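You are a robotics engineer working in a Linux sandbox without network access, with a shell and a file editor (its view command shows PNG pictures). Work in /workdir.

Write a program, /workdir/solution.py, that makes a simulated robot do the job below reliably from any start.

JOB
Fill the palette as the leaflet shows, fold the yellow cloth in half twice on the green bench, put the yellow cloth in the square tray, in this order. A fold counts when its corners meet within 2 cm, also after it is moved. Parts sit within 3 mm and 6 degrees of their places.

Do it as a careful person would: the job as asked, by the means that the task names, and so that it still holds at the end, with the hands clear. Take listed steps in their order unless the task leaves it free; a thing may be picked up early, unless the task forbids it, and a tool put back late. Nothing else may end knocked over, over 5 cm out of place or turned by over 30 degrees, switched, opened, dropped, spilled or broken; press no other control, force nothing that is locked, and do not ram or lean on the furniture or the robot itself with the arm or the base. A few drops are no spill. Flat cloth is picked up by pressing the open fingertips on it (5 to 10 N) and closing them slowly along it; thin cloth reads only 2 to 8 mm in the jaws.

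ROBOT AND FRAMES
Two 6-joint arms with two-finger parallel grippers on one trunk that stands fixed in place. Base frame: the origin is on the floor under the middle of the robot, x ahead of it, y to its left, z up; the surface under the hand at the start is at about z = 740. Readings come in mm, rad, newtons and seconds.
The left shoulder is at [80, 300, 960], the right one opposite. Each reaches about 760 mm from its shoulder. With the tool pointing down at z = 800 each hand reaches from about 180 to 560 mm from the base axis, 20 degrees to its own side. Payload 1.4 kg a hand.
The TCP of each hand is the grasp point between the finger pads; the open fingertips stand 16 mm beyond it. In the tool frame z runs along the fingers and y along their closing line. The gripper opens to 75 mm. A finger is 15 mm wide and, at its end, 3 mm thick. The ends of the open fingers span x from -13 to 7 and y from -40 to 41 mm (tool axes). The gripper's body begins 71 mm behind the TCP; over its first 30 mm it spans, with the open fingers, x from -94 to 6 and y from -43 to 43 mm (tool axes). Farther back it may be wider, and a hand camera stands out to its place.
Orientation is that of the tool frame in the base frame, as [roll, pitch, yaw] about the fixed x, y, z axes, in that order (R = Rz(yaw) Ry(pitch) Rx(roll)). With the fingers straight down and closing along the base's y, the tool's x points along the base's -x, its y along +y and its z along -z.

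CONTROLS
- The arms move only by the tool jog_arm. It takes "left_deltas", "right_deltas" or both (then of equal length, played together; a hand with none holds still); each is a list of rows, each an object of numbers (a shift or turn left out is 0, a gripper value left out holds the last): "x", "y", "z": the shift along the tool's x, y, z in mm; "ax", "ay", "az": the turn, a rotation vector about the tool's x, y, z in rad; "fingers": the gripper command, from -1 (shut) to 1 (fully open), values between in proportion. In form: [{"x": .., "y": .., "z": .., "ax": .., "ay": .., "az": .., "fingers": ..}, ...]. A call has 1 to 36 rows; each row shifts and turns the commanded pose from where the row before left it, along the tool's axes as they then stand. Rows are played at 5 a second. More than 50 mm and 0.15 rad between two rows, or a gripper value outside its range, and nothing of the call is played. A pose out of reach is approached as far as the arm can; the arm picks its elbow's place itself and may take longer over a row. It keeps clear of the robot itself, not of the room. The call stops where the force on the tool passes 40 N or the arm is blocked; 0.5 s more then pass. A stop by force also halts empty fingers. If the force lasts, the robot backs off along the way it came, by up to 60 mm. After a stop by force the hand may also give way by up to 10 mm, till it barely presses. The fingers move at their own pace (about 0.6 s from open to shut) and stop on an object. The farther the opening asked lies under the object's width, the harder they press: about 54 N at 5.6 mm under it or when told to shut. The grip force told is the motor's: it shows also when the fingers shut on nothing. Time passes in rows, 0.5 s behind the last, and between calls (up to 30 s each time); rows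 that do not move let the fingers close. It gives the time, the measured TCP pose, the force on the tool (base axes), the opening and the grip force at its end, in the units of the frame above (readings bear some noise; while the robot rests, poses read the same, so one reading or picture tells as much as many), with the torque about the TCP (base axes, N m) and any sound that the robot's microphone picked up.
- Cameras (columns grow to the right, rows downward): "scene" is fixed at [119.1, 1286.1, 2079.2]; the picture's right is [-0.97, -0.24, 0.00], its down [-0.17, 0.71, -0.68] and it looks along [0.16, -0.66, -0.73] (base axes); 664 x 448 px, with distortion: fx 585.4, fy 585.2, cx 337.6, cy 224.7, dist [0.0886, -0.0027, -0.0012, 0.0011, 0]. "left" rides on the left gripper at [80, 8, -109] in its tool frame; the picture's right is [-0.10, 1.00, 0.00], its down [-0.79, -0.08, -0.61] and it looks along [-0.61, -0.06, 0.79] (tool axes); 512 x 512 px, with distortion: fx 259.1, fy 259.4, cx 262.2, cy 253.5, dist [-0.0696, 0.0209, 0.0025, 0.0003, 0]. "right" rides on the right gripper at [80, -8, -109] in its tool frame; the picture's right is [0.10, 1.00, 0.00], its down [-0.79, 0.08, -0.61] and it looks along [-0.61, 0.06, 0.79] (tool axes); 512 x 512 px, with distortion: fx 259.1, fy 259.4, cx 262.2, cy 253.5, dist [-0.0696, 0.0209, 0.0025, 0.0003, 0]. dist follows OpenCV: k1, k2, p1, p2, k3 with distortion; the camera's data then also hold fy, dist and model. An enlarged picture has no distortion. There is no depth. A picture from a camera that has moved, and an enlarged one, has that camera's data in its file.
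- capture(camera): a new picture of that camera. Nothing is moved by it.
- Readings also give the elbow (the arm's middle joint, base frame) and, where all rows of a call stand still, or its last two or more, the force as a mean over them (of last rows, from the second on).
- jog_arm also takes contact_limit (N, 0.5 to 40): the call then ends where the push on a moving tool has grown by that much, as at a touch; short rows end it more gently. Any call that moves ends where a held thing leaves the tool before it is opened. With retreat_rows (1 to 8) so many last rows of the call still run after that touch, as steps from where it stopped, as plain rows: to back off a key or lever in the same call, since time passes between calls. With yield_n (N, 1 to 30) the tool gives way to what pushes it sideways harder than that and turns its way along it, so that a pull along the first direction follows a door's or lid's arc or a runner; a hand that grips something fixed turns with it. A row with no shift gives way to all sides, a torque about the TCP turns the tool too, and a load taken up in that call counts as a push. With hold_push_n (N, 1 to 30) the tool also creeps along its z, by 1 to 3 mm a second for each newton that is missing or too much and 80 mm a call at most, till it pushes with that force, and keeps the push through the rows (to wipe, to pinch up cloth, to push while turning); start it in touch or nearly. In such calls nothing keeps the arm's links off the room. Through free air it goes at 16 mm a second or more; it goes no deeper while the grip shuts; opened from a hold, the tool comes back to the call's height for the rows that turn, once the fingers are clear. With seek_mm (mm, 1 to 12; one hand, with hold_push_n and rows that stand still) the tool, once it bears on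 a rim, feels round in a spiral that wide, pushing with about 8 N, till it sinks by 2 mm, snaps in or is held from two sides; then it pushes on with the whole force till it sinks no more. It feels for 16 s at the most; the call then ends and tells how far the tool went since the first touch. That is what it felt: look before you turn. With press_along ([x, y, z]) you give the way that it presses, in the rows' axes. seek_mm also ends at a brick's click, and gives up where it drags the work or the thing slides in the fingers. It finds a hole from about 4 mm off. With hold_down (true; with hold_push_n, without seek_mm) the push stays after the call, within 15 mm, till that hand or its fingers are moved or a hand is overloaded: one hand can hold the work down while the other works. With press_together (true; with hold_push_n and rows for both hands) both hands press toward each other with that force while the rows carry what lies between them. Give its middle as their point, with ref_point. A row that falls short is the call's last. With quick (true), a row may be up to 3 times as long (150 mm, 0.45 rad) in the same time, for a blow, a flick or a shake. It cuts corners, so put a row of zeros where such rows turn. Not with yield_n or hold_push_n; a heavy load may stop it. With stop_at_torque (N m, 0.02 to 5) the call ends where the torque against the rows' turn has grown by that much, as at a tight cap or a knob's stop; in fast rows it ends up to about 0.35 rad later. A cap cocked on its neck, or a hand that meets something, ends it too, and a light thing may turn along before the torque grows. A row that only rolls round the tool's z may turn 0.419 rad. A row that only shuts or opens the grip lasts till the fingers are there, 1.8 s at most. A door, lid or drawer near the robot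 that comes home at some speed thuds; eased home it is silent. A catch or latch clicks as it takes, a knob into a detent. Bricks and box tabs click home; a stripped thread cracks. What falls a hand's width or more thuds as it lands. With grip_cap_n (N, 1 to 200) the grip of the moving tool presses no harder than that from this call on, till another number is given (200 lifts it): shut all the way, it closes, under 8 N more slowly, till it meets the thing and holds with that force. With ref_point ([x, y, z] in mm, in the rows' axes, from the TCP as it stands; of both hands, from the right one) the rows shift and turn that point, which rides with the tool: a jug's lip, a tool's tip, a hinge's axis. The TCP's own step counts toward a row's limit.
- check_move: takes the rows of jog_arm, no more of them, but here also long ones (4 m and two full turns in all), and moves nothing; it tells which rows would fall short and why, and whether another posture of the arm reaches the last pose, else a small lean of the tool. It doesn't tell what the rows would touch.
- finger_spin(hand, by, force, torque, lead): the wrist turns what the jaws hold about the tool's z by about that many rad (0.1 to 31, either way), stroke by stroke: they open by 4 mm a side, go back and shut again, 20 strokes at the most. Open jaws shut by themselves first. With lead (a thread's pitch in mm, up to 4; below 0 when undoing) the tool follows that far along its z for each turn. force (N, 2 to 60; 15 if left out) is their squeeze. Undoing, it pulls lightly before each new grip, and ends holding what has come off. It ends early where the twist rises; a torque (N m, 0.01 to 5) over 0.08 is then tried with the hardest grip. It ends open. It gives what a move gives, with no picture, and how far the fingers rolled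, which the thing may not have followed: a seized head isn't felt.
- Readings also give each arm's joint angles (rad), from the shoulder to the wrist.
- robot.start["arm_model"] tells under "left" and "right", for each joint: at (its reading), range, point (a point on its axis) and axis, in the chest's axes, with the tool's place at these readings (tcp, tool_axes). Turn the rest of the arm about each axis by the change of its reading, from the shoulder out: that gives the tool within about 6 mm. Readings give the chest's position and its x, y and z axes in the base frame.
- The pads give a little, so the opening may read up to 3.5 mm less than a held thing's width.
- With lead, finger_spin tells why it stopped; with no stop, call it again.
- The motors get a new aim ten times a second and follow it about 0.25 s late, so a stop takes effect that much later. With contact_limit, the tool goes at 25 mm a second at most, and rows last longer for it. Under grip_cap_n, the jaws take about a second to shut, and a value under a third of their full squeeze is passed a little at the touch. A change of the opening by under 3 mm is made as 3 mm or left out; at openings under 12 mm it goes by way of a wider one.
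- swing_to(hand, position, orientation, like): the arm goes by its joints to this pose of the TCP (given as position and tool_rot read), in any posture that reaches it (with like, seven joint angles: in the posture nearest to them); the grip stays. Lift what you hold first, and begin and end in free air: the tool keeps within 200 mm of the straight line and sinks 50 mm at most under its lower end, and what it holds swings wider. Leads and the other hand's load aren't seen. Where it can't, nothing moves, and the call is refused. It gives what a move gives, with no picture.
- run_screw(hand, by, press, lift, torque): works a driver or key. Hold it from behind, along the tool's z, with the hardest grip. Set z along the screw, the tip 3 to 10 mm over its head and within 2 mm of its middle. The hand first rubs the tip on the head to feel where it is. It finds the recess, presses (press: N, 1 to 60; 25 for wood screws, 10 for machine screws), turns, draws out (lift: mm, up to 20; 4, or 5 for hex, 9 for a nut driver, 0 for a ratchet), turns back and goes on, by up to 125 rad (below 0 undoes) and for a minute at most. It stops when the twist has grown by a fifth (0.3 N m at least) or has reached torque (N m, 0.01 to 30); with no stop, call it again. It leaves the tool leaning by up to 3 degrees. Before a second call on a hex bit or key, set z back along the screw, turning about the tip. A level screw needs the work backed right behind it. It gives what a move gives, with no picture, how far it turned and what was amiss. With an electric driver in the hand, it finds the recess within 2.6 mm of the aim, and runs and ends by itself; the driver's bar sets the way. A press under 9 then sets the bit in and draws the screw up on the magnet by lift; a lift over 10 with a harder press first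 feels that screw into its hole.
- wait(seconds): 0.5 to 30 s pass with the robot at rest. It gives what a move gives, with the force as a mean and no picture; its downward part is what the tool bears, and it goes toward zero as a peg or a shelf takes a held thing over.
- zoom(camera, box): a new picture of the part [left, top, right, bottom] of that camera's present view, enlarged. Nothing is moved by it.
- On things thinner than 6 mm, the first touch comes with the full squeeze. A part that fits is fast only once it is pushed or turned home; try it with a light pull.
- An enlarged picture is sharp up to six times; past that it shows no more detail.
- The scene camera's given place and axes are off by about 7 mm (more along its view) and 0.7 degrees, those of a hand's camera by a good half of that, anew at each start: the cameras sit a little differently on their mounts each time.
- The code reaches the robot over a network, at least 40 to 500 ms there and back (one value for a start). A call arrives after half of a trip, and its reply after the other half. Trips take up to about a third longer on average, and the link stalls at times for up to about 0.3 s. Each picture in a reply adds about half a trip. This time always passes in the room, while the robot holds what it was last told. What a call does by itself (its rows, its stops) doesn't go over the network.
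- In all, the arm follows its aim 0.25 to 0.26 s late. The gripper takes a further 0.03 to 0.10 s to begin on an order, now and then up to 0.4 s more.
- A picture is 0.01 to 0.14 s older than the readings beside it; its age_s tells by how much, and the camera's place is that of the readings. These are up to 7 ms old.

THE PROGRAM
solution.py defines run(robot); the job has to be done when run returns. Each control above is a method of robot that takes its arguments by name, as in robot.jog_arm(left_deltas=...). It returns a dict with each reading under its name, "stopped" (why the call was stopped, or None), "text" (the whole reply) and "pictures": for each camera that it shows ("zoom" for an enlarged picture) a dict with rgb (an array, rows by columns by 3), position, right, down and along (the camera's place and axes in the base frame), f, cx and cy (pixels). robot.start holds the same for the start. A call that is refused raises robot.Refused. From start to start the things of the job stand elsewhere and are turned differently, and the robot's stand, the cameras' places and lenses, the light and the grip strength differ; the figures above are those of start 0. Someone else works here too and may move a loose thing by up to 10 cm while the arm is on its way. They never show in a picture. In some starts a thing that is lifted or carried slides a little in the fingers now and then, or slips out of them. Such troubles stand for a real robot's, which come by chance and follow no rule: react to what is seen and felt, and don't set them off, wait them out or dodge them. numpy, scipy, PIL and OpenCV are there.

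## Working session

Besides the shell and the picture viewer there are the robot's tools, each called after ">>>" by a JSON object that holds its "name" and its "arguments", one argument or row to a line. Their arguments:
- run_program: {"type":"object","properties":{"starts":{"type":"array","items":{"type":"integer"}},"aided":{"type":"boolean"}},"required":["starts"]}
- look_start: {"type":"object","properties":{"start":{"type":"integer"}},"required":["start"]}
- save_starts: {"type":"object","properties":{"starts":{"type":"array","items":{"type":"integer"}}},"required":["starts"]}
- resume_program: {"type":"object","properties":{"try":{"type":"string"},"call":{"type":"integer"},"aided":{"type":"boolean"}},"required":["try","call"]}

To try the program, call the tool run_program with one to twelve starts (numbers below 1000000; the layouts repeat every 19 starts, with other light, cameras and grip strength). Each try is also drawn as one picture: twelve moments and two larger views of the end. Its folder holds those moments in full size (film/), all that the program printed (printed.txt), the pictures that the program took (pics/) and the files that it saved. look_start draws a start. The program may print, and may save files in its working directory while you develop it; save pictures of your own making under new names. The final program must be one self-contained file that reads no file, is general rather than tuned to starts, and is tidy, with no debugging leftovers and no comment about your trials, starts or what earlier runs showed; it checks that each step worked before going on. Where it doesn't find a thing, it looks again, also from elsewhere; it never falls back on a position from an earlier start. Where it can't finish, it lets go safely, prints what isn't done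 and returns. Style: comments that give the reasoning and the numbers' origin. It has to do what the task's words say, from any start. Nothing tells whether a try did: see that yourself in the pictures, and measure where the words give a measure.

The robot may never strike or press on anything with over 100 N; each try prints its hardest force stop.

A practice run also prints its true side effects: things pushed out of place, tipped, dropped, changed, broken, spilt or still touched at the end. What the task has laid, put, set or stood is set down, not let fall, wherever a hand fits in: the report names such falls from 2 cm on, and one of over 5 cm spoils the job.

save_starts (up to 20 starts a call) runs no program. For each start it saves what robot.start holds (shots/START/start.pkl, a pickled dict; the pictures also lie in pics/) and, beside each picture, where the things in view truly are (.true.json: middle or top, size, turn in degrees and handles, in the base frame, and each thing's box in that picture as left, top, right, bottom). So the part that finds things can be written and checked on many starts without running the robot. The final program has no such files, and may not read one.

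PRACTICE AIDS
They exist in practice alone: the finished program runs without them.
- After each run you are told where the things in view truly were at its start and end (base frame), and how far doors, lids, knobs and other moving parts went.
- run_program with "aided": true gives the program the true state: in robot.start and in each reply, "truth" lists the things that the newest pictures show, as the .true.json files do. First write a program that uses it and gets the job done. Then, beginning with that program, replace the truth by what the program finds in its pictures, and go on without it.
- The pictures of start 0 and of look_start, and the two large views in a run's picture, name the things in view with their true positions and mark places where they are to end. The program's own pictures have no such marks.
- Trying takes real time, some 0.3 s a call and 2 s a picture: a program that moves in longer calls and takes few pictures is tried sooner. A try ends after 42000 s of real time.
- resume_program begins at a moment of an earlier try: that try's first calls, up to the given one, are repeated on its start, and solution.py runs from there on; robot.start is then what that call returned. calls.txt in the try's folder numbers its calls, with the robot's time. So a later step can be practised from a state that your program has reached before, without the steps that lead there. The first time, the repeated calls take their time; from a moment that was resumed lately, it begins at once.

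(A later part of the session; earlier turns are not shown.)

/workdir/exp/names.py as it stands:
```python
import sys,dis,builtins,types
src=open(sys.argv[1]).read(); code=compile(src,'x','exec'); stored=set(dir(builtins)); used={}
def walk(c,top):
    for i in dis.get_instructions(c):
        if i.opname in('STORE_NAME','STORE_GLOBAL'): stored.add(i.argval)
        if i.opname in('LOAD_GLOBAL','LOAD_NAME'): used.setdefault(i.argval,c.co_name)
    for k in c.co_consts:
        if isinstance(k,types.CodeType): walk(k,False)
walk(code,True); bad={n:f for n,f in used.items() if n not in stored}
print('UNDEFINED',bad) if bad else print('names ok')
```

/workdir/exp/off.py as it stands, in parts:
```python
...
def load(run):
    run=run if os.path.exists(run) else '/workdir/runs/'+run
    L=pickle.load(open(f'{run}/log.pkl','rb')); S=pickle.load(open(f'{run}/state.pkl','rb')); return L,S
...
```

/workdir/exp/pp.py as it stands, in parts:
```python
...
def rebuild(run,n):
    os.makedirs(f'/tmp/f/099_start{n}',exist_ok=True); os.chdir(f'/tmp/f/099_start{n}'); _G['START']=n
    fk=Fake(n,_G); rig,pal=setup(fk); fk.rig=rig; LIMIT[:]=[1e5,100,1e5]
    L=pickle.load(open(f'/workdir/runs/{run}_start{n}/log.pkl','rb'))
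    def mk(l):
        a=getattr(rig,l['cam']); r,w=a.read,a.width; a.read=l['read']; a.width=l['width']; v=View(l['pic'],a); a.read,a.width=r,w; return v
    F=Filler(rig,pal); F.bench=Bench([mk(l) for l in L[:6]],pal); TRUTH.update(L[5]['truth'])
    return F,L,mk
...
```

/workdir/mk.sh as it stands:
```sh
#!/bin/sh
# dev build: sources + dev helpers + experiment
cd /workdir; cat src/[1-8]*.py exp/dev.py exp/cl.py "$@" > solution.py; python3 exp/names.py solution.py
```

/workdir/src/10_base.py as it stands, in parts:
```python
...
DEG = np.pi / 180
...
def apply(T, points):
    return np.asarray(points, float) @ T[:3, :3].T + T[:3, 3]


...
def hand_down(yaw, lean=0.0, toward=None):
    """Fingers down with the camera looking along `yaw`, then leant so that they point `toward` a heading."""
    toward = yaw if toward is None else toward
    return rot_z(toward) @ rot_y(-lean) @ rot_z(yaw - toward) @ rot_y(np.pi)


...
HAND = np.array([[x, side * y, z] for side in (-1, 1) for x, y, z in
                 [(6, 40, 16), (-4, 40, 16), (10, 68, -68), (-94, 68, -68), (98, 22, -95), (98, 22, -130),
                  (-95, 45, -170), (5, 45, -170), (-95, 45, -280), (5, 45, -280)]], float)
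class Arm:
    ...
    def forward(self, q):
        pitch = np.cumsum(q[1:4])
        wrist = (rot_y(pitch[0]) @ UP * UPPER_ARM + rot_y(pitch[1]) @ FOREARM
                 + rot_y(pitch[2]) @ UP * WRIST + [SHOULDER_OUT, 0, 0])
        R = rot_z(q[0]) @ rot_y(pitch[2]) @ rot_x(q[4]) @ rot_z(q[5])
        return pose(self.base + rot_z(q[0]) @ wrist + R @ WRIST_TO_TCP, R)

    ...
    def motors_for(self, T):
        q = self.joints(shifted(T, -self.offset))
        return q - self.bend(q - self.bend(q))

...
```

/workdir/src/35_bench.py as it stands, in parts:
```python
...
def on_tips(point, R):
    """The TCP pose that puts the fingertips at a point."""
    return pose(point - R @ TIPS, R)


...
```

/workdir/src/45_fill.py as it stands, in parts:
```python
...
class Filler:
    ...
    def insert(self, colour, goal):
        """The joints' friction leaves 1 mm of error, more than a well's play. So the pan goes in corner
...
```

```bash
cd /workdir; cat src/70_fold.py
```

```text
# ------------------------------------------------------------------ spreading and folding the cloth

PRESS = 7.0  # N, within the 5 to 10 that flat cloth needs
BEYOND = 6.0  # the outer finger stands on the bench this far beyond the cloth, and ploughs its rim into the jaws
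HIGH = BENCH + SIDE + 5  # where the hands hold a hanging cloth
PARTINGS = np.array([level(angle) for angle in np.pi / 2 + np.arange(-1.2, 1.21, 0.15)])
# More lean toward the other hand, lean away from the robot, and the share of the turn that is given up.
EASINGS = sorted(((lean, out, back) for lean in np.arange(-0.5, 0.8, 0.1) for out in np.arange(0, 1.0, 0.1) for back in (0, 0.5, 1)),
                 key=lambda easing: abs(easing[0]) + easing[1] + 0.3 * easing[2])


def extents(arm, T):
    """How far a hand and its arm's shoulder reach toward the other arm's side, for each of the PARTINGS."""
    along = arm.side * np.vstack([apply(T, HAND), arm.base]) @ PARTINGS.T
    along[-1] -= 70
    return -along.min(0)


class Hold:
    """A place on the cloth's rim, and the way in which the jaws are to close on it."""

    def __init__(self, corner, turn=0.0, aside=0.0, opening=36.0, tilt=0.0):
        """`turn` leads from the corner's diagonal to the edge that is held `aside` mm from the corner; 0 takes the tip itself."""
        self.corner, self.opening, self.tilt, self.aside = corner, opening, tilt, aside
        self.inward = level(heading(corner.inward) - turn)
        self.rim = corner.point + level(heading(corner.inward) + turn) * aside
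        self.slant = 0.7 * (turn == 0)
        self.depth = opening - BEYOND
        self.lean = 0.0


def pitched(T, way, angle):
    """A pose turned about its fingertips, so that the hand leans toward a level direction."""
    return on_tips(tips_of(T), rot(np.cross(UP, way) * angle) @ T[:3, :3])


class Folder:
    """Spreads the cloth between palette and tray, folds it twice and lays it in the tray."""

    def __init__(self, rig, palette):
        self.rig, self.palette = rig, palette
        self.bench = self.tray = self.tray_home = self.cloth = None
        self.place = None  # the middle of the spread cloth
        self.holds = {}

    # ---- making room

    def make_room(self):
        """Chooses where the cloth is to lie, and slides the tray out of the way."""
        for _ in range(3):
            bench = self.bench = survey(self.rig, self.palette)
            self.tray = find_tray(bench.views)
            self.tray_home = self.tray if self.tray_home is None else self.tray_home
            points = bench.grid.points(BENCH)
            x = max(bench.near + 35, 280) + SIDE / 2
            off_tray = np.abs(apply(inverse(self.tray), points)[..., :2]).max(2) > TRAY_HALF + 25
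            things = bench.palette | bench.large | ndimage.binary_opening(bench.wood & off_tray & (bench.to_cloth > 12), iterations=4)
            things |= DEV_PANS(points)
            beside = points[things & (abs(points[..., 0] - x) < SIDE / 2 + 10) & (points[..., 1] > 0) & (points[..., 0] > bench.near + 15)]
            left, right = beside[:, 1].min(initial=400) - SIDE / 2 - 25, tray_corners(self.tray)[:, 1].max() + SIDE / 2 + 35
            self.place = np.array([x, min(left, np.clip(right, 0, 20)), BENCH])
            note('room', self.place, round(left), round(right), 'tray', self.tray[:3, 3])
            if self.place[1] >= right:
                return
            slide_tray(self.rig, bench, self.tray, np.array([0, self.place[1] - right - 20, 0]))
        raise Disturbed("the tray doesn't make way")

    # ---- taking hold

    def stances_at(self, arm, tips, across):
        """The poses in which the fingers come down beside the palette and the tray."""
        for cost, T in stances(self.bench, arm, tips, across):
            fingers = apply(T, finger_points(42))
            on_palette = within(*apply(inverse(self.palette), fingers).T[:2], np.add(PALETTE_HALF, 3))
            on_wall = abs(np.abs(apply(inverse(self.tray), fingers)[:, :2]).max(1) - TRAY_HALF + 3) < 8
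            if not (on_palette | on_wall).any():
                yield cost, T

    def ways_to(self, arm, hold):
        turns = (0, 0.4, -0.4, 0.8, -0.8) if hold.slant else (0, 0.2, -0.2)
        return [(cost + 0.9 * abs(turn), T) for turn in turns
                for cost, T in self.stances_at(arm, hold.rim + hold.inward * (hold.opening / 2 - BEYOND), heading(hold.inward) + turn)]

    def grips_for(self, holds, gap=35):
        """The cheapest stances for two holds ({arm: Hold}) that leave a gap between the hands: (cost, {arm: pose})."""
        costs, poses = [], []
        for arm, hold in holds.items():
            # Each hand has to face the other's hold, or the edge between them twists.
            ways, line = self.ways_to(arm, hold), unit(holds[self.rig.other(arm)].rim - hold.rim)
            costs.append([cost + np.interp(level(yaw_of(T)) @ line, [-0.4, 0.3], [2, 0]) for cost, T in ways])
            poses.append([T for _, T in ways])
        if not all(poses):
            return np.inf, None
        reach = [np.array([extents(arm, T) for T in each]) for arm, each in zip(holds, poses)]
        cost = np.add.outer(*costs)
        cost[(reach[0][:, None] + reach[1][None]).min(2) > -gap] = np.inf
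        best = np.unravel_index(cost.argmin(), cost.shape)
        return cost[best], {arm: each[index] for arm, each, index in zip(holds, poses, best)}

    def catch(self, arm, T, hold):
        """Pinches the cloth's rim, after a close look at it, till the jaws hold it."""
        rig, other, corner = self.rig, self.rig.other(arm), hold.corner
        for attempt in range(4):
            if (extents(arm, T) + extents(other, other.pose)).min() > -10:
                raise Disturbed("the hands are in each other's way")
            rig.move(arm, above(arm, BENCH + 35 + max(0, corner.height), T), opening=hold.opening)
            seen = sight_corner(rig, arm, corner.point, corner.inward, 35 if attempt else 28) if corner.height < 7 else None
            note('  sight', arm.name, corner.point, None if seen is None else seen - corner.point, 'true', min(own() - corner.point, key=norm), 'log', len(LOG) - 1)
            if seen is not None and self.bench.allows(arm, shifted(T, seen - corner.point), BENCH + 25, 0.03):
                T, corner.point = shifted(T, seen - corner.point), seen
            pinch(rig, {arm: pitched(T, hold.inward, -hold.tilt)}, hold.opening, PRESS)
            slid, w0 = tips_of(arm.pose) - tips_of(T), arm.width
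            rig.play({arm: [above(arm, BENCH + 22, arm.pose)]}, step=10)
            DEV_TRIAL(arm, corner, corner.point, hold.inward, attempt=attempt, layers=1, outer=hold.aside, open=hold.opening, force=hold.tilt * 100, slid=slid @ hold.inward, zp=slid[2], w0=w0, lean=np.arccos(-T[2, 2]))
            if arm.width > 1.2:
                hold.lean = np.arcsin(T[:3, 2] @ level(yaw_of(T)))
                self.holds[arm] = hold
                return
            rig.fingers([arm], 30, 2)
            rig.move(arm, above(arm, BENCH + 40, arm.pose), step=15)
            T, hold.opening, hold.depth = shifted(T, hold.inward * 2), hold.opening + 4, hold.depth + 4
        raise Disturbed("the jaws don't catch the cloth")

    def come_over(self, grips, opening):
        """Brings the hands from their own sides to 7 cm over poses ({arm: pose})."""
        wide = {arm: arm.within_reach(shifted(T, [0, arm.side * 50, 110])) for arm, T in grips.items()}
        self.rig.move_both({arm: [above(arm), wide[arm], above(arm, BENCH + 70, T)] for arm, T in grips.items()}, opening=opening)

    def take(self, grips, holds):
        self.come_over(grips, 40)
        for arm in sorted(grips, key=lambda arm: -holds[arm].corner.doubt):
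            self.catch(arm, grips[arm], holds[arm])

    def let_go(self, arms, opening=30):
        self.rig.fingers(arms, opening, 2)
        self.rig.move_both({arm: [above(arm, tips_of(arm.pose)[2] + 45, arm.pose)] for arm in arms}, step=20)

    def put_down(self):
        """After a mishap: lowers what the hands still hold onto the middle of the bench, and lets go of it."""
        rig = self.rig
        holding = [arm for arm in rig.arms if arm.opening == 0 and arm.width > 0.3]
        if any(tips_of(arm.pose)[2] > BENCH + 60 for arm in holding):
            half = np.clip(self.span() / 2, 70, 120)
            self.carry(half, (self.place[0] - 60, 230, 1), (self.place[0] + 100, 30, 0.5))
        self.let_go(rig.arms)

    def span(self):
        return norm(tips_of(self.rig.left.pose) - tips_of(self.rig.right.pose))

    def holding(self, arm, tips, raised, way=1, along=0.0):
        """A hand's pose with the cloth between it and the other one; `raised` runs from 0, as it lies, to 1, as it hangs."""
        hold = self.holds[arm]
        for more, out, back in EASINGS:
            yaw = along - arm.side * (np.pi / 2 - hold.slant * (1 - raised) * way * (1 - back))
            T = on_tips(tips, rot_y(-out) @ hand_down(yaw, max(hold.lean, 0.1) + hold.slant * raised * 0.85 + more))
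            if self.bench.allows(arm, T, BENCH + 38, 0.06) and (arm.side * (apply(T, HAND)[:, 1] - self.line)).min() > 14:
                return T
        raise Disturbed("the cloth's place is out of reach")

    def carry(self, half, *stations, way=1, step=25, **options):
        """Both hands go through stations (x, height over the bench, raised), `half` to each side of the line."""
        self.rig.move_both({arm: [self.holding(arm, np.array([x, self.line + arm.side * half, BENCH + up]), raised, way) for x, up, raised in stations]
                            for arm in self.rig.arms}, step=step, loaded=True, **options)
        if min(arm.width for arm in self.rig.arms) < 0.3:
            note('   slipped', [arm.width for arm in self.rig.arms])

    def hang(self, x, half=None):
        """Lifts the cloth clear of the bench and draws it taut; gives half the distance between the hands."""
        rig, known = self.rig, half
        self.line = self.place[1] - sum(arm.side * hold.aside for arm, hold in self.holds.items()) / 2
        half, middle = known or np.clip(self.span() / 2 - 8, 70, 110), np.mean([tips_of(arm.pose) for arm in rig.arms], axis=0)
        rig.move_both({arm: [above(arm, BENCH + 70, arm.pose)] for arm in rig.arms}, step=25)
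        self.carry(half, (np.clip(middle[0], 340, 430), 190, 1), (x, SIDE + 5, 1), step=35)
        # The joints give about 1.5 mm a newton, so hands that stay 5 mm behind pull with some 3 N.
        while not known and half - self.span() / 2 < 5.5 and half < 150:
            half += 13
            self.carry(half, (x, SIDE + 5, 1))
        report('  hang'); note('  half', round(self.span() / 2))
        return known or self.span() / 2

    # ---- spreading

    def lay_out(self, half, way, how):
        def at(along):
            return self.place[0] + way * (along - SIDE / 2)

        self.carry(half, (at(-30), 310, 1), step=35)
        if how == 'plain':
            self.carry(half, (at(-10), 288, 1), (at(120), 165, 1), (at(225), 65, 0.5), (at(280), 20, 0), way=way, step=30)
        elif how == 'drag':
            self.carry(half, (at(-15), 275, 1), (at(115), 235, 1), (at(200), 140, 1), (at(260), 65, 0.5), (at(300), 20, 0), way=way, step=30)
        else:
            self.rig.wait(0.5)
            self.carry(half, (at(60), 275, 1), (at(190), 150, 1), (at(250), 65, 0.5), way=way, step=45, quick=True)
            self.carry(half, (at(290), 20, 0), way=way, step=30)
        report('  laid ' + how); note('   tips', [tips_of(arm.pose) for arm in self.rig.arms])

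    # ---- folding

    def fold_once(self, holds):
        """Hangs the cloth from its near edge, lays the lower half away from the robot, and the upper half back onto it."""
        rig, hem = self.rig, self.place[0] - SIDE / 2 + 12
        cost, grips = self.grips_for(holds)
        if cost == np.inf:
            raise Disturbed("the hands can't get at the cloth")
        self.take(grips, holds)
        half = self.hang(hem - 15, self.span() / 2 + 2)
        self.carry(half, (hem + 5, 262, 1), (hem + 130, 140, 1), (hem + 185, 90, 1), (hem + 150, 98, 1), (hem + 100, 75, 0.6), way=-1, step=24)
        report('  back')
        targets = DEV_HEM(self, hem)
        along = heading(targets[rig.left] - targets[rig.right]) - np.pi / 2
        ahead, left = level(along), level(along + np.pi / 2)
        places = {arm: targets[arm] + ahead * (hold.depth - 4) - left * arm.side * hold.aside + UP * 14 for arm, hold in holds.items()}
        excess = max(0, norm(places[rig.left] - places[rig.right]) / 2 - half)
        goals = {arm: self.holding(arm, place - left * arm.side * excess, 0, -1, along) for arm, place in places.items()}
        rig.move_both({arm: [shifted(T, ahead * 25 + UP * 28), T] for arm, T in goals.items()}, step=14)
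        rig.settle(goals, 2, 2)
        report('  over'); note('   tips', [tips_of(arm.pose) for arm in goals], 'excess', round(excess, 1))
        self.let_go(rig.arms)

    def fold_again(self, frame):
        """Takes the doubled cloth by its right end, and turns that over onto the left end."""
        rig, arm = self.rig, self.rig.left
        way = unit(frame[2] + frame[3] - frame[0] - frame[1])
        away = np.cross(way, UP)
        aside, opening = DEV_FOLD2()
        rig.move(rig.right, above(rig.right), parked(rig.right))
        for attempt in range(4):
            rim = DEV_RIM(self, arm, frame, way, away, aside)
            T = min((each for each in self.stances_at(arm, rim + way * (opening / 2 - BEYOND), heading(way)) if abs(yaw_of(each[1])) < 1 and arm.slack(shifted(pitched(each[1], way, -0.1), UP * 12)) > 0.15), key=lambda each: each[0])[1]
            rig.move(arm, above(arm, BENCH + 70), above(arm, BENCH + 70, T), opening=opening)
            rig.look(arm); tilt = DEV_TILT(attempt); before = own()
            pinch(rig, {arm: pitched(T, way, -tilt)}, opening, PRESS + 2)
            slid, w0 = tips_of(arm.pose) - tips_of(T), arm.width; rig.look(arm, tips_of(arm.pose), 200)
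            start = at_height(tips_of(arm.pose), BENCH)
            rig.move(arm, shifted(T, start - tips_of(T) + way * 20 + UP * 45), step=15)
            note('  END', aside, opening, tilt, 'slid', slid, 'w', w0, arm.width, (own() - before).astype(int).tolist(), 'log', len(LOG)); rig.look(arm)
            if DEV_BOTH(before, rim):
                break
            rig.move(arm, shifted(T, start - tips_of(T) + UP * 10), step=15)
            self.let_go([arm])
        rim = start - way * (opening - BEYOND)
        for trial, (rise, pitch) in enumerate(DEV_ARCS()):
            def over(end, u):
                tips = start + (end - start) * (1 - np.cos(np.pi * u)) / 2 + UP * (14 + rise * norm(end - start) / 2 * np.sin(np.pi * u))
                return pitched(shifted(T, tips - tips_of(T)), way, pitch * np.clip(1.5 * u - 0.25, 0, 1))
            end = DEV_TARGET(frame) + away * aside - way * (opening - BEYOND - 3)
            rig.move(arm, *[over(end, u) for u in np.linspace(0.25, 0.75, 5)], step=24)
            report('  up'); note('   log', len(LOG)); rig.look(arm); scene_at(rig, tips_of(arm.pose) - UP * 40, 380)
            end = DEV_TARGET(frame) + away * aside - way * (opening - BEYOND - 3)
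            goal = over(end, 1)
            rig.move(arm, over(end, 0.87), goal, step=14)
            rig.settle({arm: goal}, 2, 2)
            note('  ARC', rise, pitch, 'tips', tips_of(arm.pose)); report('  over'); rig.look(arm)
            if trial == 0:
                rig.move(arm, *[over(end, u) for u in (0.85, 0.7, 0.55, 0.4, 0.25)], step=30)
        # The lower finger stays; the upper one gives way, and the hand slips out ahead.
        lift = goal[:3, 1] * np.sign(goal[:3, 1] @ -way) * 9
        rig.move(arm, shifted(goal, lift), opening=20)
        rig.move(arm, shifted(goal, lift + way * 30 + UP * 12), shifted(goal, way * 35 + UP * 70), step=14)
        report('  released')

    def trailing(self, tips, way, pitch):
        """The right hand's pose with its fingertips at a point, drawing the cloth along `way`."""
        arm = self.rig.right
        for lean in np.arange(0, 1.0, 0.05):
            T = pitched(on_tips(tips, hand_down(heading(way) + np.pi / 2, lean)), way, pitch)
            if arm.slack(T) > 0.06:
                return T
        raise Disturbed("a point is out of reach")

    def put_in_tray(self, frame):
        """Takes the folded cloth by its last fold, and draws it over the tray's wall."""
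        rig, arm = self.rig, self.rig.right
        ahead = unit(frame[0] + frame[1] - frame[2] - frame[3])
        edge = (frame[0] + frame[1]) / 2
        for attempt in range(4):
            inside, opening, tilt = DEV_EDGE(attempt)
            T = self.trailing(edge - ahead * inside + UP * 3, ahead, tilt)
            rig.move(arm, above(arm, BENCH + 70), above(arm, BENCH + 70, T), opening=opening); rig.look(arm)
            pinch(rig, {arm: T}, opening, PRESS)
            note('  EDGE', inside, opening, tilt, 'slid', tips_of(arm.pose) - tips_of(T), 'w', arm.width); report('  pinched'); rig.look(arm, tips_of(arm.pose), 200)
            if arm.width > 1.5:
                break
            self.let_go([arm])
        way, start, high = -self.tray[:3, 1], tips_of(arm.pose), DEV_HIGH()
        end = self.tray[:3, 3] + way * 76
        wall = at_height(self.tray[:3, 3] - way * (TRAY_HALF + 25), BENCH + high)
        rig.move(arm, self.trailing(at_height(start + ahead * 25, BENCH + 35), ahead, 0.3), self.trailing(wall, way, 0.4), step=20)
        report('  wall')
        rig.move(arm, self.trailing(at_height(end - way * (high - 20), BENCH + high), way, 0.4), self.trailing(end + UP * 18, way, 0.25), step=22)
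        report('  laid'); note('   tips', tips_of(arm.pose), 'tray', self.tray[:3, 3]); rig.look(arm)
        self.let_go([arm], 22)
```

```bash
cd /workdir; cat exp/pp.py exp/t3.py exp/fake.py exp/show.py; ls runs | tail -30
```

```text
"offline Filler rebuilt from a run's first stock-taking"
import sys,os; sys.path.insert(0,'/workdir/exp'); from fake import *
_G={}; exec(compile(open('/workdir/solution.py').read(),'solution.py','exec'),_G)
globals().update({k:v for k,v in _G.items() if not k.startswith('_')})
def rebuild(run,n):
    os.makedirs(f'/tmp/f/099_start{n}',exist_ok=True); os.chdir(f'/tmp/f/099_start{n}'); _G['START']=n
    fk=Fake(n,_G); rig,pal=setup(fk); fk.rig=rig; LIMIT[:]=[1e5,100,1e5]
    L=pickle.load(open(f'/workdir/runs/{run}_start{n}/log.pkl','rb'))
    def mk(l):
        a=getattr(rig,l['cam']); r,w=a.read,a.width; a.read=l['read']; a.width=l['width']; v=View(l['pic'],a); a.read,a.width=r,w; return v
    F=Filler(rig,pal); F.bench=Bench([mk(l) for l in L[:6]],pal); TRUTH.update(L[5]['truth'])
    return F,L,mk
def seen_pans(L,mk):
    out=[]
    for l in L[6:]:
        if l['tag']!='stock': break
        out+=[p for p in pans_in(mk(l)) if all(norm(p.middle-o.middle)>15 for o in out)]
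    return out
import sys,os,re; sys.path.insert(0,'/workdir/exp'); from fake import *
os.makedirs('/tmp/f',exist_ok=True)
for n in map(int,sys.argv[1:]):
    os.makedirs(f'/tmp/f/099_start{n}',exist_ok=True); os.chdir(f'/tmp/f/099_start{n}'); os.system('rm -f *')
    G={}; exec(compile(open('/workdir/solution.py').read(),'solution.py','exec'),G); globals().update({k:v for k,v in G.items() if k not in('G','n')})
    fk=Fake(n,G); rig,pal=setup(fk); fk.rig=rig; LIMIT[:]=[1e5,100,1e5]; Lf,R=rig.arms
    L=pickle.load(open(f'/workdir/runs/023_start{n}/log.pkl','rb'))
    def mk(l):
        a=getattr(rig,l['cam']); r,w=a.read,a.width; a.read=l['read']; a.width=l['width']; v=View(l['pic'],a); a.read,a.width=r,w; return v
    txt=open(f'/workdir/runs/023_start{n}/notes.txt').read(); ns=list(map(int,re.findall(r' log (\d+) t',txt))); TRUTH.update(L[ns[0]-1]['truth'])
    F=Folder(rig,pal); F.bench=Bench([mk(l) for l in L[ns[0]-10:ns[0]-4]],pal); F.tray=find_tray(F.bench.views)
    F.place=np.array([max(F.bench.near+35,280)+SIDE/2,float(re.findall(r'room \[ *\S+ +(\S+)',txt)[-1]),740.]); print(n,F.place,F.tray[:3,3],F.bench.near)
    F.cloth=Cloth([mk(l) for l in L[ns[0]-4:ns[0]]])
    def attempt(name,f):
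        t=fk.t
        try: f(); print('  ',name,'ok',round(fk.t-t),end='')
        except Exception as e:
            print('\n  ',name,repr(e),[(x.name,x.lineno) for x in traceback.extract_tb(e.__traceback__)][2:])
    def true(C): TRUTH['yellow cloth']=dict(TRUTH['yellow cloth'],own_corners=np.array(C).tolist())
    l,r=corner_at(F,3),corner_at(F,2); holds={Lf:Hold(l,np.pi/4,32,34) if l.doubt<1.2 else Hold(l),R:Hold(r,opening=30,tilt=0.04)}
    cost,g=F.grips_for(holds); print('  cost',round(cost,1),g and [round(yaw_of(T)/DEG) for T in g.values()],end='')
    attempt('take',lambda:F.take(g,holds)); attempt('hang',lambda:F.hang(330,120))
    for how in ('plain','drag','swing'): attempt(how,lambda:(F.hang(330,125),F.lay_out(125,1,how)))
    attempt('back',lambda:(F.hang(530,135),F.lay_out(135,-1,'plain'),F.let_go(rig.arms)))
    sq=lambda m,hx,hy,a=0:np.array([m+rot_z(a)@[x*hx,y*hy,0] for x,y in ((-1,-1),(1,-1),(1,1),(-1,1))])
    fk.poly=sq(F.place-[15,0,0],152,152,.05); true(fk.poly[[3,0,1,2]]); STATE['hem']=[0,1]
    def f1():
        see(F,F.place); l,r=corner_at(F,0),corner_at(F,1); F.fold_once({Lf:Hold(l,-np.pi/4,40,36),R:Hold(r,np.pi/4,40,36)})
    attempt('fold1',f1)
    fk.poly=sq(F.place-[60,0,0],76,152); true(fk.poly[[3,0,0,3]]); fk.shut=4; attempt('fold2',lambda:F.fold_again(see(F,F.place-[70,0,0]).frame()))
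    fk.poly=sq(F.place+[-60,76,0],76,76); fk.shut=7; attempt('tray',lambda:F.put_in_tray(see(F,F.place+[-70,70,0]).frame())); print()
"kinematic stand-in for the robot, with a drawn flat cloth; catches crashes and reach problems offline"
import sys,os,pickle,numpy as np,cv2
from scipy.spatial.transform import Rotation
class Refused(Exception): pass
class Fake:
    Refused=Refused
    def __init__(s,n,G):
        s.G=G; s.start=pickle.load(open(f'/workdir/shots/{n}/start.pkl','rb')); s.t=0; s.T={}; s.w={}; s.mount={}; s.poly=None; s.shut=2.0; s.rig=None
        for a in ('left','right'):
            s.T[a]=G['pose'](s.start[a+'_position'],Rotation.from_euler('xyz',s.start[a+'_tool_rot']).as_matrix()); s.w[a]=75.
            s.mount[a]=G['inverse'](s.T[a])@G['camera_pose'](s.start['pictures'][a])
    def reply(s):
        r=dict(time=s.t,stopped=None,text='',pictures={})
        for a in s.T:
            r[a+'_position']=s.T[a][:3,3].round(1).tolist(); r[a+'_tool_rot']=Rotation.from_matrix(s.T[a][:3,:3]).as_euler('xyz').tolist(); r[a+'_gripper_width']=s.w[a]; r[a+'_ft_force']=[0,0,0]
        return r
    def wait(s,seconds): s.t+=seconds; return s.reply()
    def jog_arm(s,left_deltas=None,right_deltas=None,**k):
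        G=s.G
        if left_deltas and right_deltas: assert len(left_deltas)==len(right_deltas)
        for a,rows in (('left',left_deltas),('right',right_deltas)):
            for r in rows or []:
                p=[r.get(c,0) for c in 'xyz']; v=[r.get('a'+c,0) for c in 'xyz']; q=3 if k.get('quick') else 1; assert np.linalg.norm(p)<=50*q and np.linalg.norm(v)<=.15*q
                s.T[a]=s.T[a]@G['pose'](p,G['rot'](v))
                if 'fingers' in r: s.w[a]=max(s.shut,(r['fingers']+1)/2*75)
        s.t+=0.2*len(left_deltas or right_deltas)+.9; return s.reply()
    def capture(s,camera):
        G=s.G; p=dict(s.start['pictures'][camera]); 
        if camera!='scene':
            C=s.T[camera]@s.mount[camera]; p.update(position=C[:3,3],right=C[:3,0],down=C[:3,1],along=C[:3,2])
            arm=getattr(s.rig,camera); img=np.zeros((512,512,3),'u1'); img[:]=np.array([130,150,125])/arm.white_balance
            if s.poly is not None:
                P=np.vstack([np.linspace(a,b,30) for a,b in zip(s.poly,np.roll(s.poly,-1,0))]); loc=G['apply'](G['inverse'](arm.true_of(s.T[camera])@arm.mount),P)
                cv2.fillPoly(img,[arm.lens.pixels(loc).clip(-3000,3000).round().astype('i4')],[int(x) for x in (np.array([220,180,40])/arm.white_balance).clip(0,255)])
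            p['rgb']=img
        s.t+=.3; return dict(pictures={camera:p},stopped=None,text='')
    def zoom(s,camera,box):
        p=s.capture(camera)['pictures'][camera]; return dict(pictures={'zoom':p},stopped=None,text='')
import sys,glob,pickle
sys.path.insert(0,'/workdir/exp'); from sheet import sheet
# show.py RUNNO "ids" cols size [starts]
ims=[];tags=[]
for r in sorted(glob.glob(f'/workdir/runs/{int(sys.argv[1]):03d}_*')):
    if len(sys.argv)>5 and r.split('start')[-1] not in sys.argv[5].split(','): continue
    L=pickle.load(open(r+'/log.pkl','rb')); n=len(L)
    for i in eval(sys.argv[2]):
        if -n<=i<n: ims.append(L[i]['pic']['rgb'][:,:,::-1]); tags.append(f"s{r.split('start')[-1]} {i%n} {L[i]['cam'][0]} {L[i]['tag']}")
sheet(ims,int(sys.argv[3]),int(sys.argv[4]),tags=tags)
022_start21
022_start3
022_start9
023_start0
023_start10
023_start13
023_start14
023_start16
023_start17
023_start19
023_start2
023_start21
023_start3
023_start7
023_start9
024_start2
025_start7
026_start0
026_start10
026_start13
026_start14
026_start16
026_start17
026_start2
026_start3
026_start4
026_start6
026_start7
026_start9
027_start7
```

```bash
cd /workdir; cat exp/p3.py; cat runs/027_start7/notes.txt; cat runs/027_start7/printed.txt | head; python3 - <<'E'
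import pickle,numpy as np
np.set_printoptions(precision=0,suppress=True,linewidth=200)
L=pickle.load(open('exp/lay.pkl','rb'))
print(type(L)); k=list(L)[0] if isinstance(L,dict) else 0; print(L[k].keys() if isinstance(L[k],dict) else L[k])
for n in range(19):
    t=L[n]; p=[v for k,v in t.items() if 'palette' in k][0]; tr=[v for k,v in t.items() if 'tray' in k][0]; c=t['yellow cloth']
    print(n,'pal',np.array(p['centre']),p['yaw'],'tray',np.array(tr['centre']),tr['yaw'],'cloth',np.array(c['centre']))
E
```

```text
def main(rig,pal):
    L,R=rig.arms; rig.move_both({a:[pose([300,a.side*300,900],hand_down(0))] for a in rig.arms})
    def ok(goals,opening):
        rows={}
        for a,T in goals.items():
            q=a.motors_for(T); chain=[a.aim,a.forward(a.motors_for(a.within_reach(shifted(T,[40,a.side*40,60])))),a.forward(q)]
            rows[a.name+'_deltas']=[dict(zip(("x","y","z","ax","ay","az","fingers"),map(float,[*d[:3,3],*rot_vector(d[:3,:3]),finger_command(opening)]))) for d in [inverse(p)@n for p,n in zip(chain,chain[1:])]]
        t=rig.robot.r.check_move(**rows)['text']; return 'short' not in t,t
    def least(f,lo,hi):
        if not f(hi)[0]: return 'no '+f(hi)[1][:150]
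        while hi-lo>1.5:
            m=(lo+hi)/2
            if f(m)[0]: hi=m
            else: lo=m
        return round(hi)
    for w in (43,75):
        rig.fingers(rig.arms,w)
        for y,yaw in ((222,-90),(222,90),(397,90),(397,-83),(497,90)):
            print('well',w,y,yaw,least(lambda x:ok({L:on_tips(np.array([x,y,749.]),hand_down(yaw*DEG))},w),180,260))
    rig.fingers(rig.arms,36)
    for x in (285,430):
      for lean in (0,.1,.2,.3):
        print('pair',x,lean,least(lambda h:ok({a:on_tips(np.array([x,a.side*h,742.]),hand_down(-a.side*np.pi/2,lean)) for a in rig.arms},36),50,150))
    for y in (-100,0,100):
        print('trunk',y,[least(lambda x:ok({L:on_tips(np.array([x,y,745.]),hand_down(yaw*DEG))},36),180,340) for yaw in (-135,-90,-45,0,45)])
well 43 222 -90 221
well 43 222 90 218
well 43 397 90 219
well 43 397 -83 214
well 43 497 90 181
well 75 222 -90 236
well 75 222 90 234
well 75 397 90 234
well 75 397 -83 229
well 75 497 90 181
<class 'dict'>
dict_keys(['china palette', 'yellow paint pan', 'orange paint pan', 'red paint pan', 'purple paint pan', 'blue paint pan', 'green paint pan', 'brown paint pan', 'black paint pan', 'yellow cloth', 'green bench', 'square tray', 'pan board'])
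0 pal [254. 324. 748.] -87.0 tray [ 305. -291.  755.] -82.0 cloth [393.  13. 759.]
1 pal [305. 370. 748.] -90.0 tray [ 333. -149.  755.] -85.0 cloth [409.  96. 759.]
2 pal [308. 375. 748.] -95.0 tray [ 325. -214.  755.] -85.0 cloth [431.  45. 760.]
3 pal [309. 356. 748.] -91.0 tray [ 329. -214.  755.] -93.0 cloth [451. 120. 758.]
4 pal [256. 243. 748.] -97.0 tray [ 307. -304.  755.] -88.0 cloth [333. -68. 763.]
5 pal [253. 338. 748.] -92.0 tray [ 299. -238.  755.] -75.0 cloth [342. 103. 761.]
6 pal [308. 319. 748.] -83.0 tray [ 339. -134.  755.] -94.0 cloth [404.  81. 760.]
7 pal [255. 320. 748.] -90.0 tray [ 301. -227.  755.] -81.0 cloth [395.  17. 760.]
8 pal [255. 270. 748.] -90.0 tray [ 298. -308.  755.] -89.0 cloth [355. -61. 761.]
9 pal [354. 339. 748.] -90.0 tray [ 395. -236.  755.] -99.0 cloth [432.  95. 759.]
10 pal [360. 318. 748.] -90.0 tray [ 422. -273.  755.] -86.0 cloth [508.  -8. 766.]
11 pal [255. 320. 748.] -90.0 tray [ 295. -272.  755.] -85.0 cloth [393.  42. 760.]
12 pal [255. 270. 748.] -90.0 tray [ 292. -349.  755.] -83.0 cloth [399. -57. 758.]
13 pal [255. 420. 748.] -90.0 tray [ 283. -150.  755.] -87.0 cloth [414. 134. 762.]
14 pal [305. 358. 748.] -90.0 tray [ 352. -205.  755.] -82.0 cloth [472. 133. 760.]
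15 pal [254. 374. 748.] -88.0 tray [ 303. -166.  755.] -74.0 cloth [345.  78. 758.]
16 pal [355. 309. 748.] -91.0 tray [ 412. -235.  755.] -93.0 cloth [425. -11. 760.]
17 pal [309. 359. 748.] -91.0 tray [ 351. -249.  755.] -79.0 cloth [447.  95. 759.]
18 pal [355. 256. 748.] -82.0 tray [ 397. -210.  755.] -78.0 cloth [439.  12. 759.]cat: runs/027_start7/notes.txt: No such file or directory
```

```bash
cd /workdir; cat runs/027_start7/printed.txt | tail -14; grep -n "TROUBLE\|shift\|place\|stock" runs/026_start7/notes.txt | head -50; echo; grep -n "TROUBLE\|shift\|place\|stock" runs/026_start2/notes.txt | head -30
```

```text
well 75 397 -83 229
well 75 497 90 181
pair 285 0 131
pair 285 0.1 113
pair 285 0.2 94
pair 285 0.3 75
pair 430 0 120
pair 430 0.1 103
pair 430 0.2 83
pair 430 0.3 65
trunk -100 [272, 224, 212, 185, 210]
trunk 0 [271, 222, 210, 184, 209]
trunk 100 [270, 221, 209, 181, 206]
real 395 36.8
1:stock 8 62.1 37 
10:place orange [317.5 170.1 749. ] axis 1 lean 0 t 62.1 call 37
11:TROUBLE a pan isn't where it was 39 15
12:stock 8 138.7 86 
21:place orange [230.5 184.2 749.3] axis 1 lean 0 t 138.7 call 86
23:place yellow [426.3 326.5 757.7] axis 1 lean 0 t 166.6 call 106
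25:place purple [346.2 431.2 758.7] axis 1 lean 0 t 197.6 call 129
27:place red [443.2 167.9 746.7] axis 1 lean 0 t 225.1 call 148
29:place green [366.8 357.6 758.3] axis 0 lean 9 t 257.1 call 172
31:shift blue [530.2 340.4 748.3] to [328. 525. 740.] axis 0 up 1.0 1.0 lean 2 0 call 194
32:TROUBLE the hand can't get at a well 211 64
33:stock 3 372.6 249 
37:shift blue [329.9 525.4 750.7] to [271. 594. 740.] axis 0 up 1.0 1.0 lean 2 0 call 249
38:TROUBLE the hand can't get at a well 265 84

1:stock 8 38.1 34 
10:place orange [396.9 216.4 749.5] axis 1 lean 0 t 38.1 call 34
12:place yellow [577.5 387.4 749.3] axis 1 lean 14 t 61.2 call 54
13:TROUBLE a pan isn't where it was 57 20
14:stock 7 129.0 110 
22:place yellow [577.8 387.5 749.2] axis 1 lean 14 t 129.0 call 110
24:place purple [507.5 431.1 757.7] axis 1 lean 0 t 156.8 call 132
27:place red [499.7 352.3 757.7] axis 1 lean 0 t 193.3 call 163
29:place green [441.  357.7 758. ] axis 1 lean 0 t 222.4 call 191
31:place blue [472.4 228.  748.9] axis 1 lean 0 t 244.8 call 213
33:place black [313.9 205.2 749.3] axis 1 lean 0 t 269.6 call 236
36:TROUBLE the hand can't get at a pan 266 77
37:stock 1 334.6 296 
39:TROUBLE the hand can't get at a pan 296 92
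40:stock 1 365.0 326 
42:TROUBLE the hand can't get at a pan 326 107
```

```bash
cd /workdir; ./mk.sh exp/e15.py; cat > /tmp/a.py <<'E'
import sys; sys.path.insert(0,'/workdir/exp'); from pp import *
F,L,mk=rebuild('026',7); a=F.arm
print(a.errors[:9]/DEG,a.offset)
for w,y,yaw,x in [(43,222,-90,221),(43,222,90,218),(43,397,90,219),(43,397,-83,214),(75,222,-90,236),(75,222,90,234),(75,397,90,234),(75,397,-83,229)]:
    T=on_tips(np.array([x,y,749.]),hand_down(yaw*DEG)); R=a.forward(a.motors_for(T))
    P=np.array([[xx,s*(w/2+30),-68] for s in (-1,1) for xx in (10,-30,-94)])
    print(w,y,yaw,x,R[:3,3],np.sort(apply(R,P)[:,0])[:3], apply(R,P)[:,0])
for yaw,x in zip((-135,-90,-45,0,45),(271,222,210,184,209)):
    w=36;T=on_tips(np.array([x,0,745.]),hand_down(yaw*DEG)); R=a.forward(a.motors_for(T))
    P=np.array([[xx,s*(w/2+30),-68] for s in (-1,1) for xx in (10,-30,-94)])
    print(yaw,x,apply(R,P)[:,0],apply(R,HAND)[:,0].min())
E
python3 /tmp/a.py
```

```text
names ok
[ 0.  -0.6  0.3  3.6 -1.2 -1.9  0.4  0.   1.1] [15.4  0.2 -1.4]
43 222 -90 221 [216.5 208.  763.1] [159.7 162.  163.4] [163.4 162.  159.7 266.3 264.8 262.6]
43 222 90 218 [214.9 215.9 767.1] [159.8 161.2 163.5] [262.6 264.  266.3 159.8 161.2 163.5]
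43 397 90 219 [215.6 406.1 764.1] [160.1 161.4 163.6] [262.8 264.2 266.4 160.1 161.4 163.6]
43 397 -83 214 [215.7 397.7 765.4] [159.5 163.  168.6] [159.5 163.  168.6 262.  265.5 271. ]
75 222 -90 236 [232.1 208.4 763.1] [159.2 161.4 162.9] [162.9 161.4 159.2 297.7 296.3 294. ]
75 222 90 234 [231.2 216.2 766.9] [160.  161.4 163.7] [294.7 296.1 298.4 160.  161.4 163.7]
75 397 90 234 [231.1 405.4 764.2] [159.4 160.8 163. ] [294.1 295.5 297.7 159.4 160.8 163. ]
75 397 -83 229 [230.8 397.3 765.2] [158.7 162.2 167.8] [158.7 162.2 167.8 293.  296.5 302. ]
-135 271 [233.7 204.5 157.7 299.2 269.9 223.1] 144.02969777089862
-90 222 [163.  161.6 159.4 259.  257.6 255.4] 139.42789649987628
-45 210 [157.8 185.  228.7 228.  255.2 298.9] 116.23628023007424
0 184 [161.3 201.3 265.2 164.7 204.6 268.6] 73.73536872009117
45 209 [222.9 252.1 299.  157.4 186.7 233.5] 109.96087122203926
```

```bash
cd /workdir; grep -l FOLD1 runs/026_*/notes.txt; for s in 6 7; do sed -n '/PANS END/,$p' runs/026_start$s/notes.txt | cut -c1-220; done; python3 - <<'E'
import pickle
L=pickle.load(open('/workdir/runs/026_start6/log.pkl','rb')); print(len(L)); print(L[-1]['truth']['yellow cloth'])
for n in range(19):
    t=pickle.load(open('/workdir/exp/lay.pkl','rb'))[n]; print(n,t['pan board']['centre'],t['pan board']['yaw'],end=' | ')
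E
```

```text
runs/026_start6/notes.txt
runs/026_start7/notes.txt
PANS END 240 67
room [432.5  20.  740. ] 38 165 tray [ 337. -138.  745.]
room [432.5   0.1 740. ] 38 0 tray [ 337. -303.  745.]
SEEN [[336, 107, 741], [390, 15, 741], [444, -7, 741], [530, 174, 741]] d [ 58 107 157 200 205 212] 0.25 796.0
  area 0.28 True [158.  255.3 158.  255.3] call 287 log 83 t 353.4
     [536.1 176. ] h -8 doubt 0.8 true 6
     [448.   -8.5] h -5 doubt 0.8 true 4
     [350.3 138.8] h 2 doubt 1.1 true 35
     [371.3 -23.6] h 2 doubt 1.3 true 43
     [427.4   0.8] h -1 doubt 1.8 true 18
     [558.3 156.2] h 0 doubt 2.6 true 33
     [537.9 119. ] h 42 doubt 5.3 true 56
     [327.5 109. ] h 0 doubt 6.9 true 9
     [393.6 143.1] h -0 doubt 8.5 true 68
PAIR 1.7915191980299545 [-63, 42]
  sight right [448.   -8.5 740. ] [-8.8 -2.1  0. ] true [-4.   1.5  1. ] log 83
  pinch r 0.0 38.0 4.0 w 0.0 0.0 [[-19, -25, 28]]
  sight right [439.2 -10.6 740. ] [27.   6.4  0. ] true [31.8  6.6  2. ] log 84
  pinch r 0.0 42.0 4.0 w 2.2 2.2 [[6, -4, 12]]
  sight left [536.1 176.  740. ] [-3.7 -2.8  0. ] true [-4.1 -2.   1. ] log 85
  pinch l 32.0 34.0 0.0 w 1.8 1.8 [[19, -15, 9]]
  hang [[303, 108, 764], [335, -178, 796], [329, -137, 1049], [340, 109, 1042]] d [246 256 280 290 377 378] 0.1 1074.0
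  half 114
  laid drag [[283, 114, 741], [355, -189, 741], [579, -134, 769], [585, 117, 751]] d [232 252 302 311 383 387] 0.83 786.0
   tips [array([579.6,  95.5, 764.5]), array([ 580.6, -129.6,  765.7])]
  hang [[329, 124, 759], [330, -177, 795], [333, -133, 1046], [344, 112, 1040]] d [245 255 282 303 379 385] 0.1 1071.0
  half 111
  laid swing [[279, 113, 741], [326, -189, 741], [571, -134, 768], [577, 118, 751]] d [253 253 298 306 383 397] 0.86 785.0
   tips [array([569.7,  96.3, 763.2]), array([ 571.9, -127.3,  764.8])]
  hang [[338, 124, 759], [326, -178, 794], [333, -134, 1045], [345, 110, 1040]] d [244 255 281 304 379 385] 0.1 1070.0
  half 111
  laid plain [[264, 113, 741], [314, -188, 741], [561, -134, 769], [566, 118, 752]] d [253 254 302 305 387 397] 0.87 786.0
   tips [array([560.4,  96.3, 765.5]), array([ 562. , -128.4,  765.9])]
SEEN [[264, 113, 741], [314, -188, 741], [591, -147, 767], [579, 130, 741]] d [278 281 305 315 414 419] 0.92 775.0
  area 0.98 True [307.4 319.2 307.4 319.2] call 345 log 90 t 458.9
     [265.1 114. ] h -7 doubt 0.1 true 1
     [ 314.4 -189.5] h 0 doubt 1.0 true 2
     [581.2 134.3] h 1 doubt 2.1 true 5
     [ 595.3 -146.6] h 21 doubt 4.7 true 4
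     [ 618.9 -127.7] h 0 doubt 3.7 true 34
     [573.2 120.7] h 0 doubt 5.5 true 11
  sight right [ 314.4 -189.5  740. ] [-2.  12.8  0. ] true [-0.4  1.5  1. ] log 90
  pinch r 25.0 36.0 0.0 w 2.4 2.2 [[29, -16, 17]]
  sight left [265.1 114.  740. ] [-2.7 -2.2  0. ] true [-1.1 -1.   1. ] log 91
  pinch l 25.0 36.0 0.0 w 2.2 2.2 [[17, 0, 7]]
  hang [[273, 138, 1056], [257, -150, 1040], [224, -155, 774], [220, 135, 776]] d [268 285 289 290 390 410] 0.18 1071.0
  half 124
  back [[390, 141, 823], [378, -150, 811], [260, -155, 750], [269, 138, 756]] d [133 138 291 293 313 331] 0.6 836.0
  target left [-37.1 -21.8   0. ] true [-23.  -14.6  16. ] log 92
  target right [-38.1   0.9   0. ] true [-32.   -2.6  10. ] log 94
  over [[293, 130, 762], [271, -165, 748], [250, -158, 752], [271, 138, 756]] d [ 22  24 291 296 297 303] 0.5 772.0
   tips [array([293. , 112.1, 753.6]), array([ 285.9, -130.8,  752.8])] excess 0
SEEN [[264, 132, 753], [266, -166, 749], [249, -160, 750], [269, 140, 752]] d [  9  18 292 298 301 306] 0.51 762.0
  area 0.54 True [325.  162.1 325.  162.1] call 383 log 100 t 518.2
     [ 400.2 -177.8] h 15 doubt 1.6 true 135
     [416.9 143. ] h 10 doubt 0.9 true 148
     [ 285.2 -189.5] h -0 doubt 1.8 true 30
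     [ 247.2 -159. ] h 11 doubt 1.6 true 2
     [270.6 143.2] h 4 doubt 2.0 true 4
FOLD1 [[264, 132, 753], [266, -166, 749], [249, -160, 750], [269, 140, 752]] d [  9  18 292 298 301 306] 0.51 762.0
  rim [ 328.8 -177.4  740. ] corners [[266.0, -166.0, 749.0], [249.0, -160.0, 750.0]]
PANS END 296 98
room [432.5 -45.5 740. ] -46 82 tray [ 304. -231.  745.]
room [432.5 -45.5 740. ] -46 -71 tray [ 307. -384.  745.]
SEEN [[338, 48, 741], [375, -58, 741], [427, -63, 742], [515, 122, 741]] d [ 52 112 142 192 205 228] 0.28 802.0
  area 0.29 True [145.9 254.4 145.9 254.4] call 339 log 114 t 497.0
     [431.6 -66.6] h -2 doubt 0.2 true 6
     [344.2 -86.5] h 10 doubt 1.5 true 42
     [518.3 123.7] h -4 doubt 0.4 true 4
     [405.1 -50.8] h -3 doubt 0.5 true 25
     [322.7  46.3] h 6 doubt 1.7 true 15
     [558.2  43.7] h -0 doubt 2.6 true 89
     [373.8 -64.1] h 0 doubt 4.1 true 6
     [357.  -97.1] h 0 doubt 3.8 true 43
     [390.5  70.3] h -0 doubt 9.0 true 57
     [414.1   2.5] h -0 doubt 11.2 true 67
PAIR 1.4857867401142055 [-74, -10]
  sight left [518.3 123.7 740. ] [-1.7 -2.5  0. ] true [-3.3 -1.7  1. ] log 114
  pinch l 32.0 34.0 0.0 w 2.0 2.0 [[19, -9, 8]]
  sight right [431.6 -66.6 740. ] [-6.8  3.2  0. ] true [-6.6  4.6  1. ] log 115
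  pinch r 0.0 38.0 4.0 w 1.5 1.5 [[2, 3, 14]]
  hang [[310, 96, 764], [324, -192, 766], [327, -193, 1056], [341, 88, 1043]] d [281 282 288 290 394 411] 0.11 1062.0
  half 132
  laid plain [[278, 115, 741], [277, -197, 741], [559, -191, 773], [567, 86, 758]] d [278 284 291 312 406 417] 0.9 773.0
   tips [array([561.7,  68.4, 764.7]), array([ 561.3, -189.8,  768.4])]
SEEN [[278, 115, 741], [277, -197, 741], [586, -196, 749], [587, 86, 741]] d [282 309 310 312 420 438] 0.95 760.0
  area 1.01 True [318. 318. 318. 318.] call 375 log 120 t 573.3
     [280.9 112.6] h -0 doubt 0.7 true 4
     [ 279.  -201.8] h -0 doubt 1.0 true 5
     [584.6  93.1] h 6 doubt 2.3 true 8
     [ 593.9 -197.5] h 12 doubt 2.7 true 8
     [ 579.4 -195.2] h 16 doubt 4.1 true 7
  sight right [ 279.  -201.8  740. ] [-1.8  1.7  0. ] true [-2.   4.8  1. ] log 120
  pinch r 25.0 36.0 0.0 w 2.5 2.5 [[21, -7, 18]]
  sight left [280.9 112.6 740. ] [-2.3 -1.1  0. ] true [-2.9  3.4  1. ] log 121
  pinch l 25.0 36.0 0.0 w 2.5 2.5 [[26, -5, 19]]
  hang [[273, 107, 1040], [265, -194, 1044], [225, -182, 766], [207, 67, 776]] d [250 275 281 301 379 401] 0.13 1070.0
  half 132
  back [[386, 108, 808], [386, -196, 815], [265, -200, 750], [265, 93, 755]] d [133 137 293 304 319 336] 0.59 834.0
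  target left [-38.  -25.1   0. ] true [-27. -14.  15.] log 122
  target right [-31.8  -3.7   0. ] true [-27.  -2.  10.] log 124
  over [[285, 94, 749], [284, -194, 752], [263, -202, 749], [265, 93, 756]] d [ 21  23 288 288 295 297] 0.49 770.0
   tips [array([289.9,  68.4, 753.4]), array([ 291.8, -174.1,  754.6])] excess 0
SEEN [[275, 94, 744], [273, -196, 748], [264, -202, 749], [263, 96, 754]] d [ 11  16 290 292 296 298] 0.5 761.0
  area 0.52 True [318.2 162.2 318.2 162.2] call 413 log 130 t 637.8
     [416.  109.5] h -6 doubt 0.4 true 142
     [ 419.8 -213. ] h 4 doubt 0.7 true 148
     [ 266.2 -209.8] h 8 doubt 0.9 true 8
     [264.6  95. ] h 2 doubt 2.3 true 2
     [280.7  89.5] h 12 doubt 8.0 true 7
     [ 420.2 -172.4] h 0 doubt 17.8 true 149
FOLD1 [[275, 94, 744], [273, -196, 748], [264, -202, 749], [263, 96, 754]] d [ 11  16 290 292 296 298] 0.5 761.0
  rim [ 340.7 -213.1  740. ] corners [[264.0, -202.0, 749.0], [273.0, -196.0, 748.0]]
100
{'name': 'yellow cloth', 'centre': [334.0, -17.0, 743.0], 'corners': [[414.0, 140.0, 756.0], [269.0, 140.0, 752.0], [249.0, -160.0, 750.0], [404.0, -177.0, 742.0]], 'top_z': 762.0, 'own_corners': [[264.0, 132.0, 753.0], [266.0, -166.0, 749.0], [249.0, -160.0, 750.0], [269.0, 140.0, 752.0]], 'lies_open': 0.51}
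0 [415.0, 330.0, 744.0] -90.0 | 1 [465.0, 380.0, 744.0] -90.0 | 2 [465.0, 380.0, 744.0] -90.0 | 3 [465.0, 380.0, 744.0] -90.0 | 4 [415.0, 280.0, 744.0] -90.0 | 5 [415.0, 380.0, 744.0] -90.0 | 6 [465.0, 380.0, 744.0] -90.0 | 7 [413.0, 334.0, 744.0] -91.0 | 8 [415.0, 280.0, 744.0] -90.0 | 9 [515.0, 380.0, 744.0] -90.0 | 10 [515.0, 330.0, 744.0] -90.0 | 11 [415.0, 330.0, 744.0] -90.0 | 12 [415.0, 280.0, 744.0] -90.0 | 13 [415.0, 430.0, 744.0] -90.0 | 14 [465.0, 430.0, 744.0] -90.0 | 15 [415.0, 380.0, 744.0] -90.0 | 16 [516.0, 337.0, 744.0] -95.0 | 17 [465.0, 380.0, 744.0] -90.0 | 18 [515.0, 330.0, 744.0] -90.0 | 
```

```bash
cd /workdir; python3 exp/show.py 26 "[n-12,n-8,n-7,n-4,n-3,n-2]" 6 330 6,7; cat exp/sheet.py
```

```text
import sys,pickle,cv2,numpy as np
def sheet(ims,cols=4,size=384,out='/workdir/v/a.png',tags=None):
    o=[]
    for k,i in enumerate(ims):
        s=size/max(i.shape[:2]); r=cv2.resize(i,None,fx=s,fy=s,interpolation=cv2.INTER_AREA if s<1 else cv2.INTER_CUBIC)
        c=np.zeros((size,size,3),np.uint8); c[:min(size,r.shape[0]),:min(size,r.shape[1])]=r[:size,:size]
        if tags: cv2.putText(c,str(tags[k]),(3,14),0,.45,(0,0,0),3); cv2.putText(c,str(tags[k]),(3,14),0,.45,(255,255,255),1)
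        o.append(c)
    while len(o)%cols: o.append(np.zeros_like(o[0]))
    cv2.imwrite(out,np.vstack([np.hstack(o[i:i+cols]) for i in range(0,len(o),cols)]))
if __name__=='__main__':
    L=pickle.load(open(f'/workdir/runs/{sys.argv[1]}/log.pkl','rb'))
    ids=eval(sys.argv[2]) if len(sys.argv)>2 else range(len(L))
    sheet([L[i]['pic']['rgb'][:,:,::-1] for i in ids],int(sys.argv[3]) if len(sys.argv)>3 else 4,int(sys.argv[4]) if len(sys.argv)>4 else 384,tags=[f"{i} {L[i]['cam']} {L[i]['tag']}" for i in ids])
```

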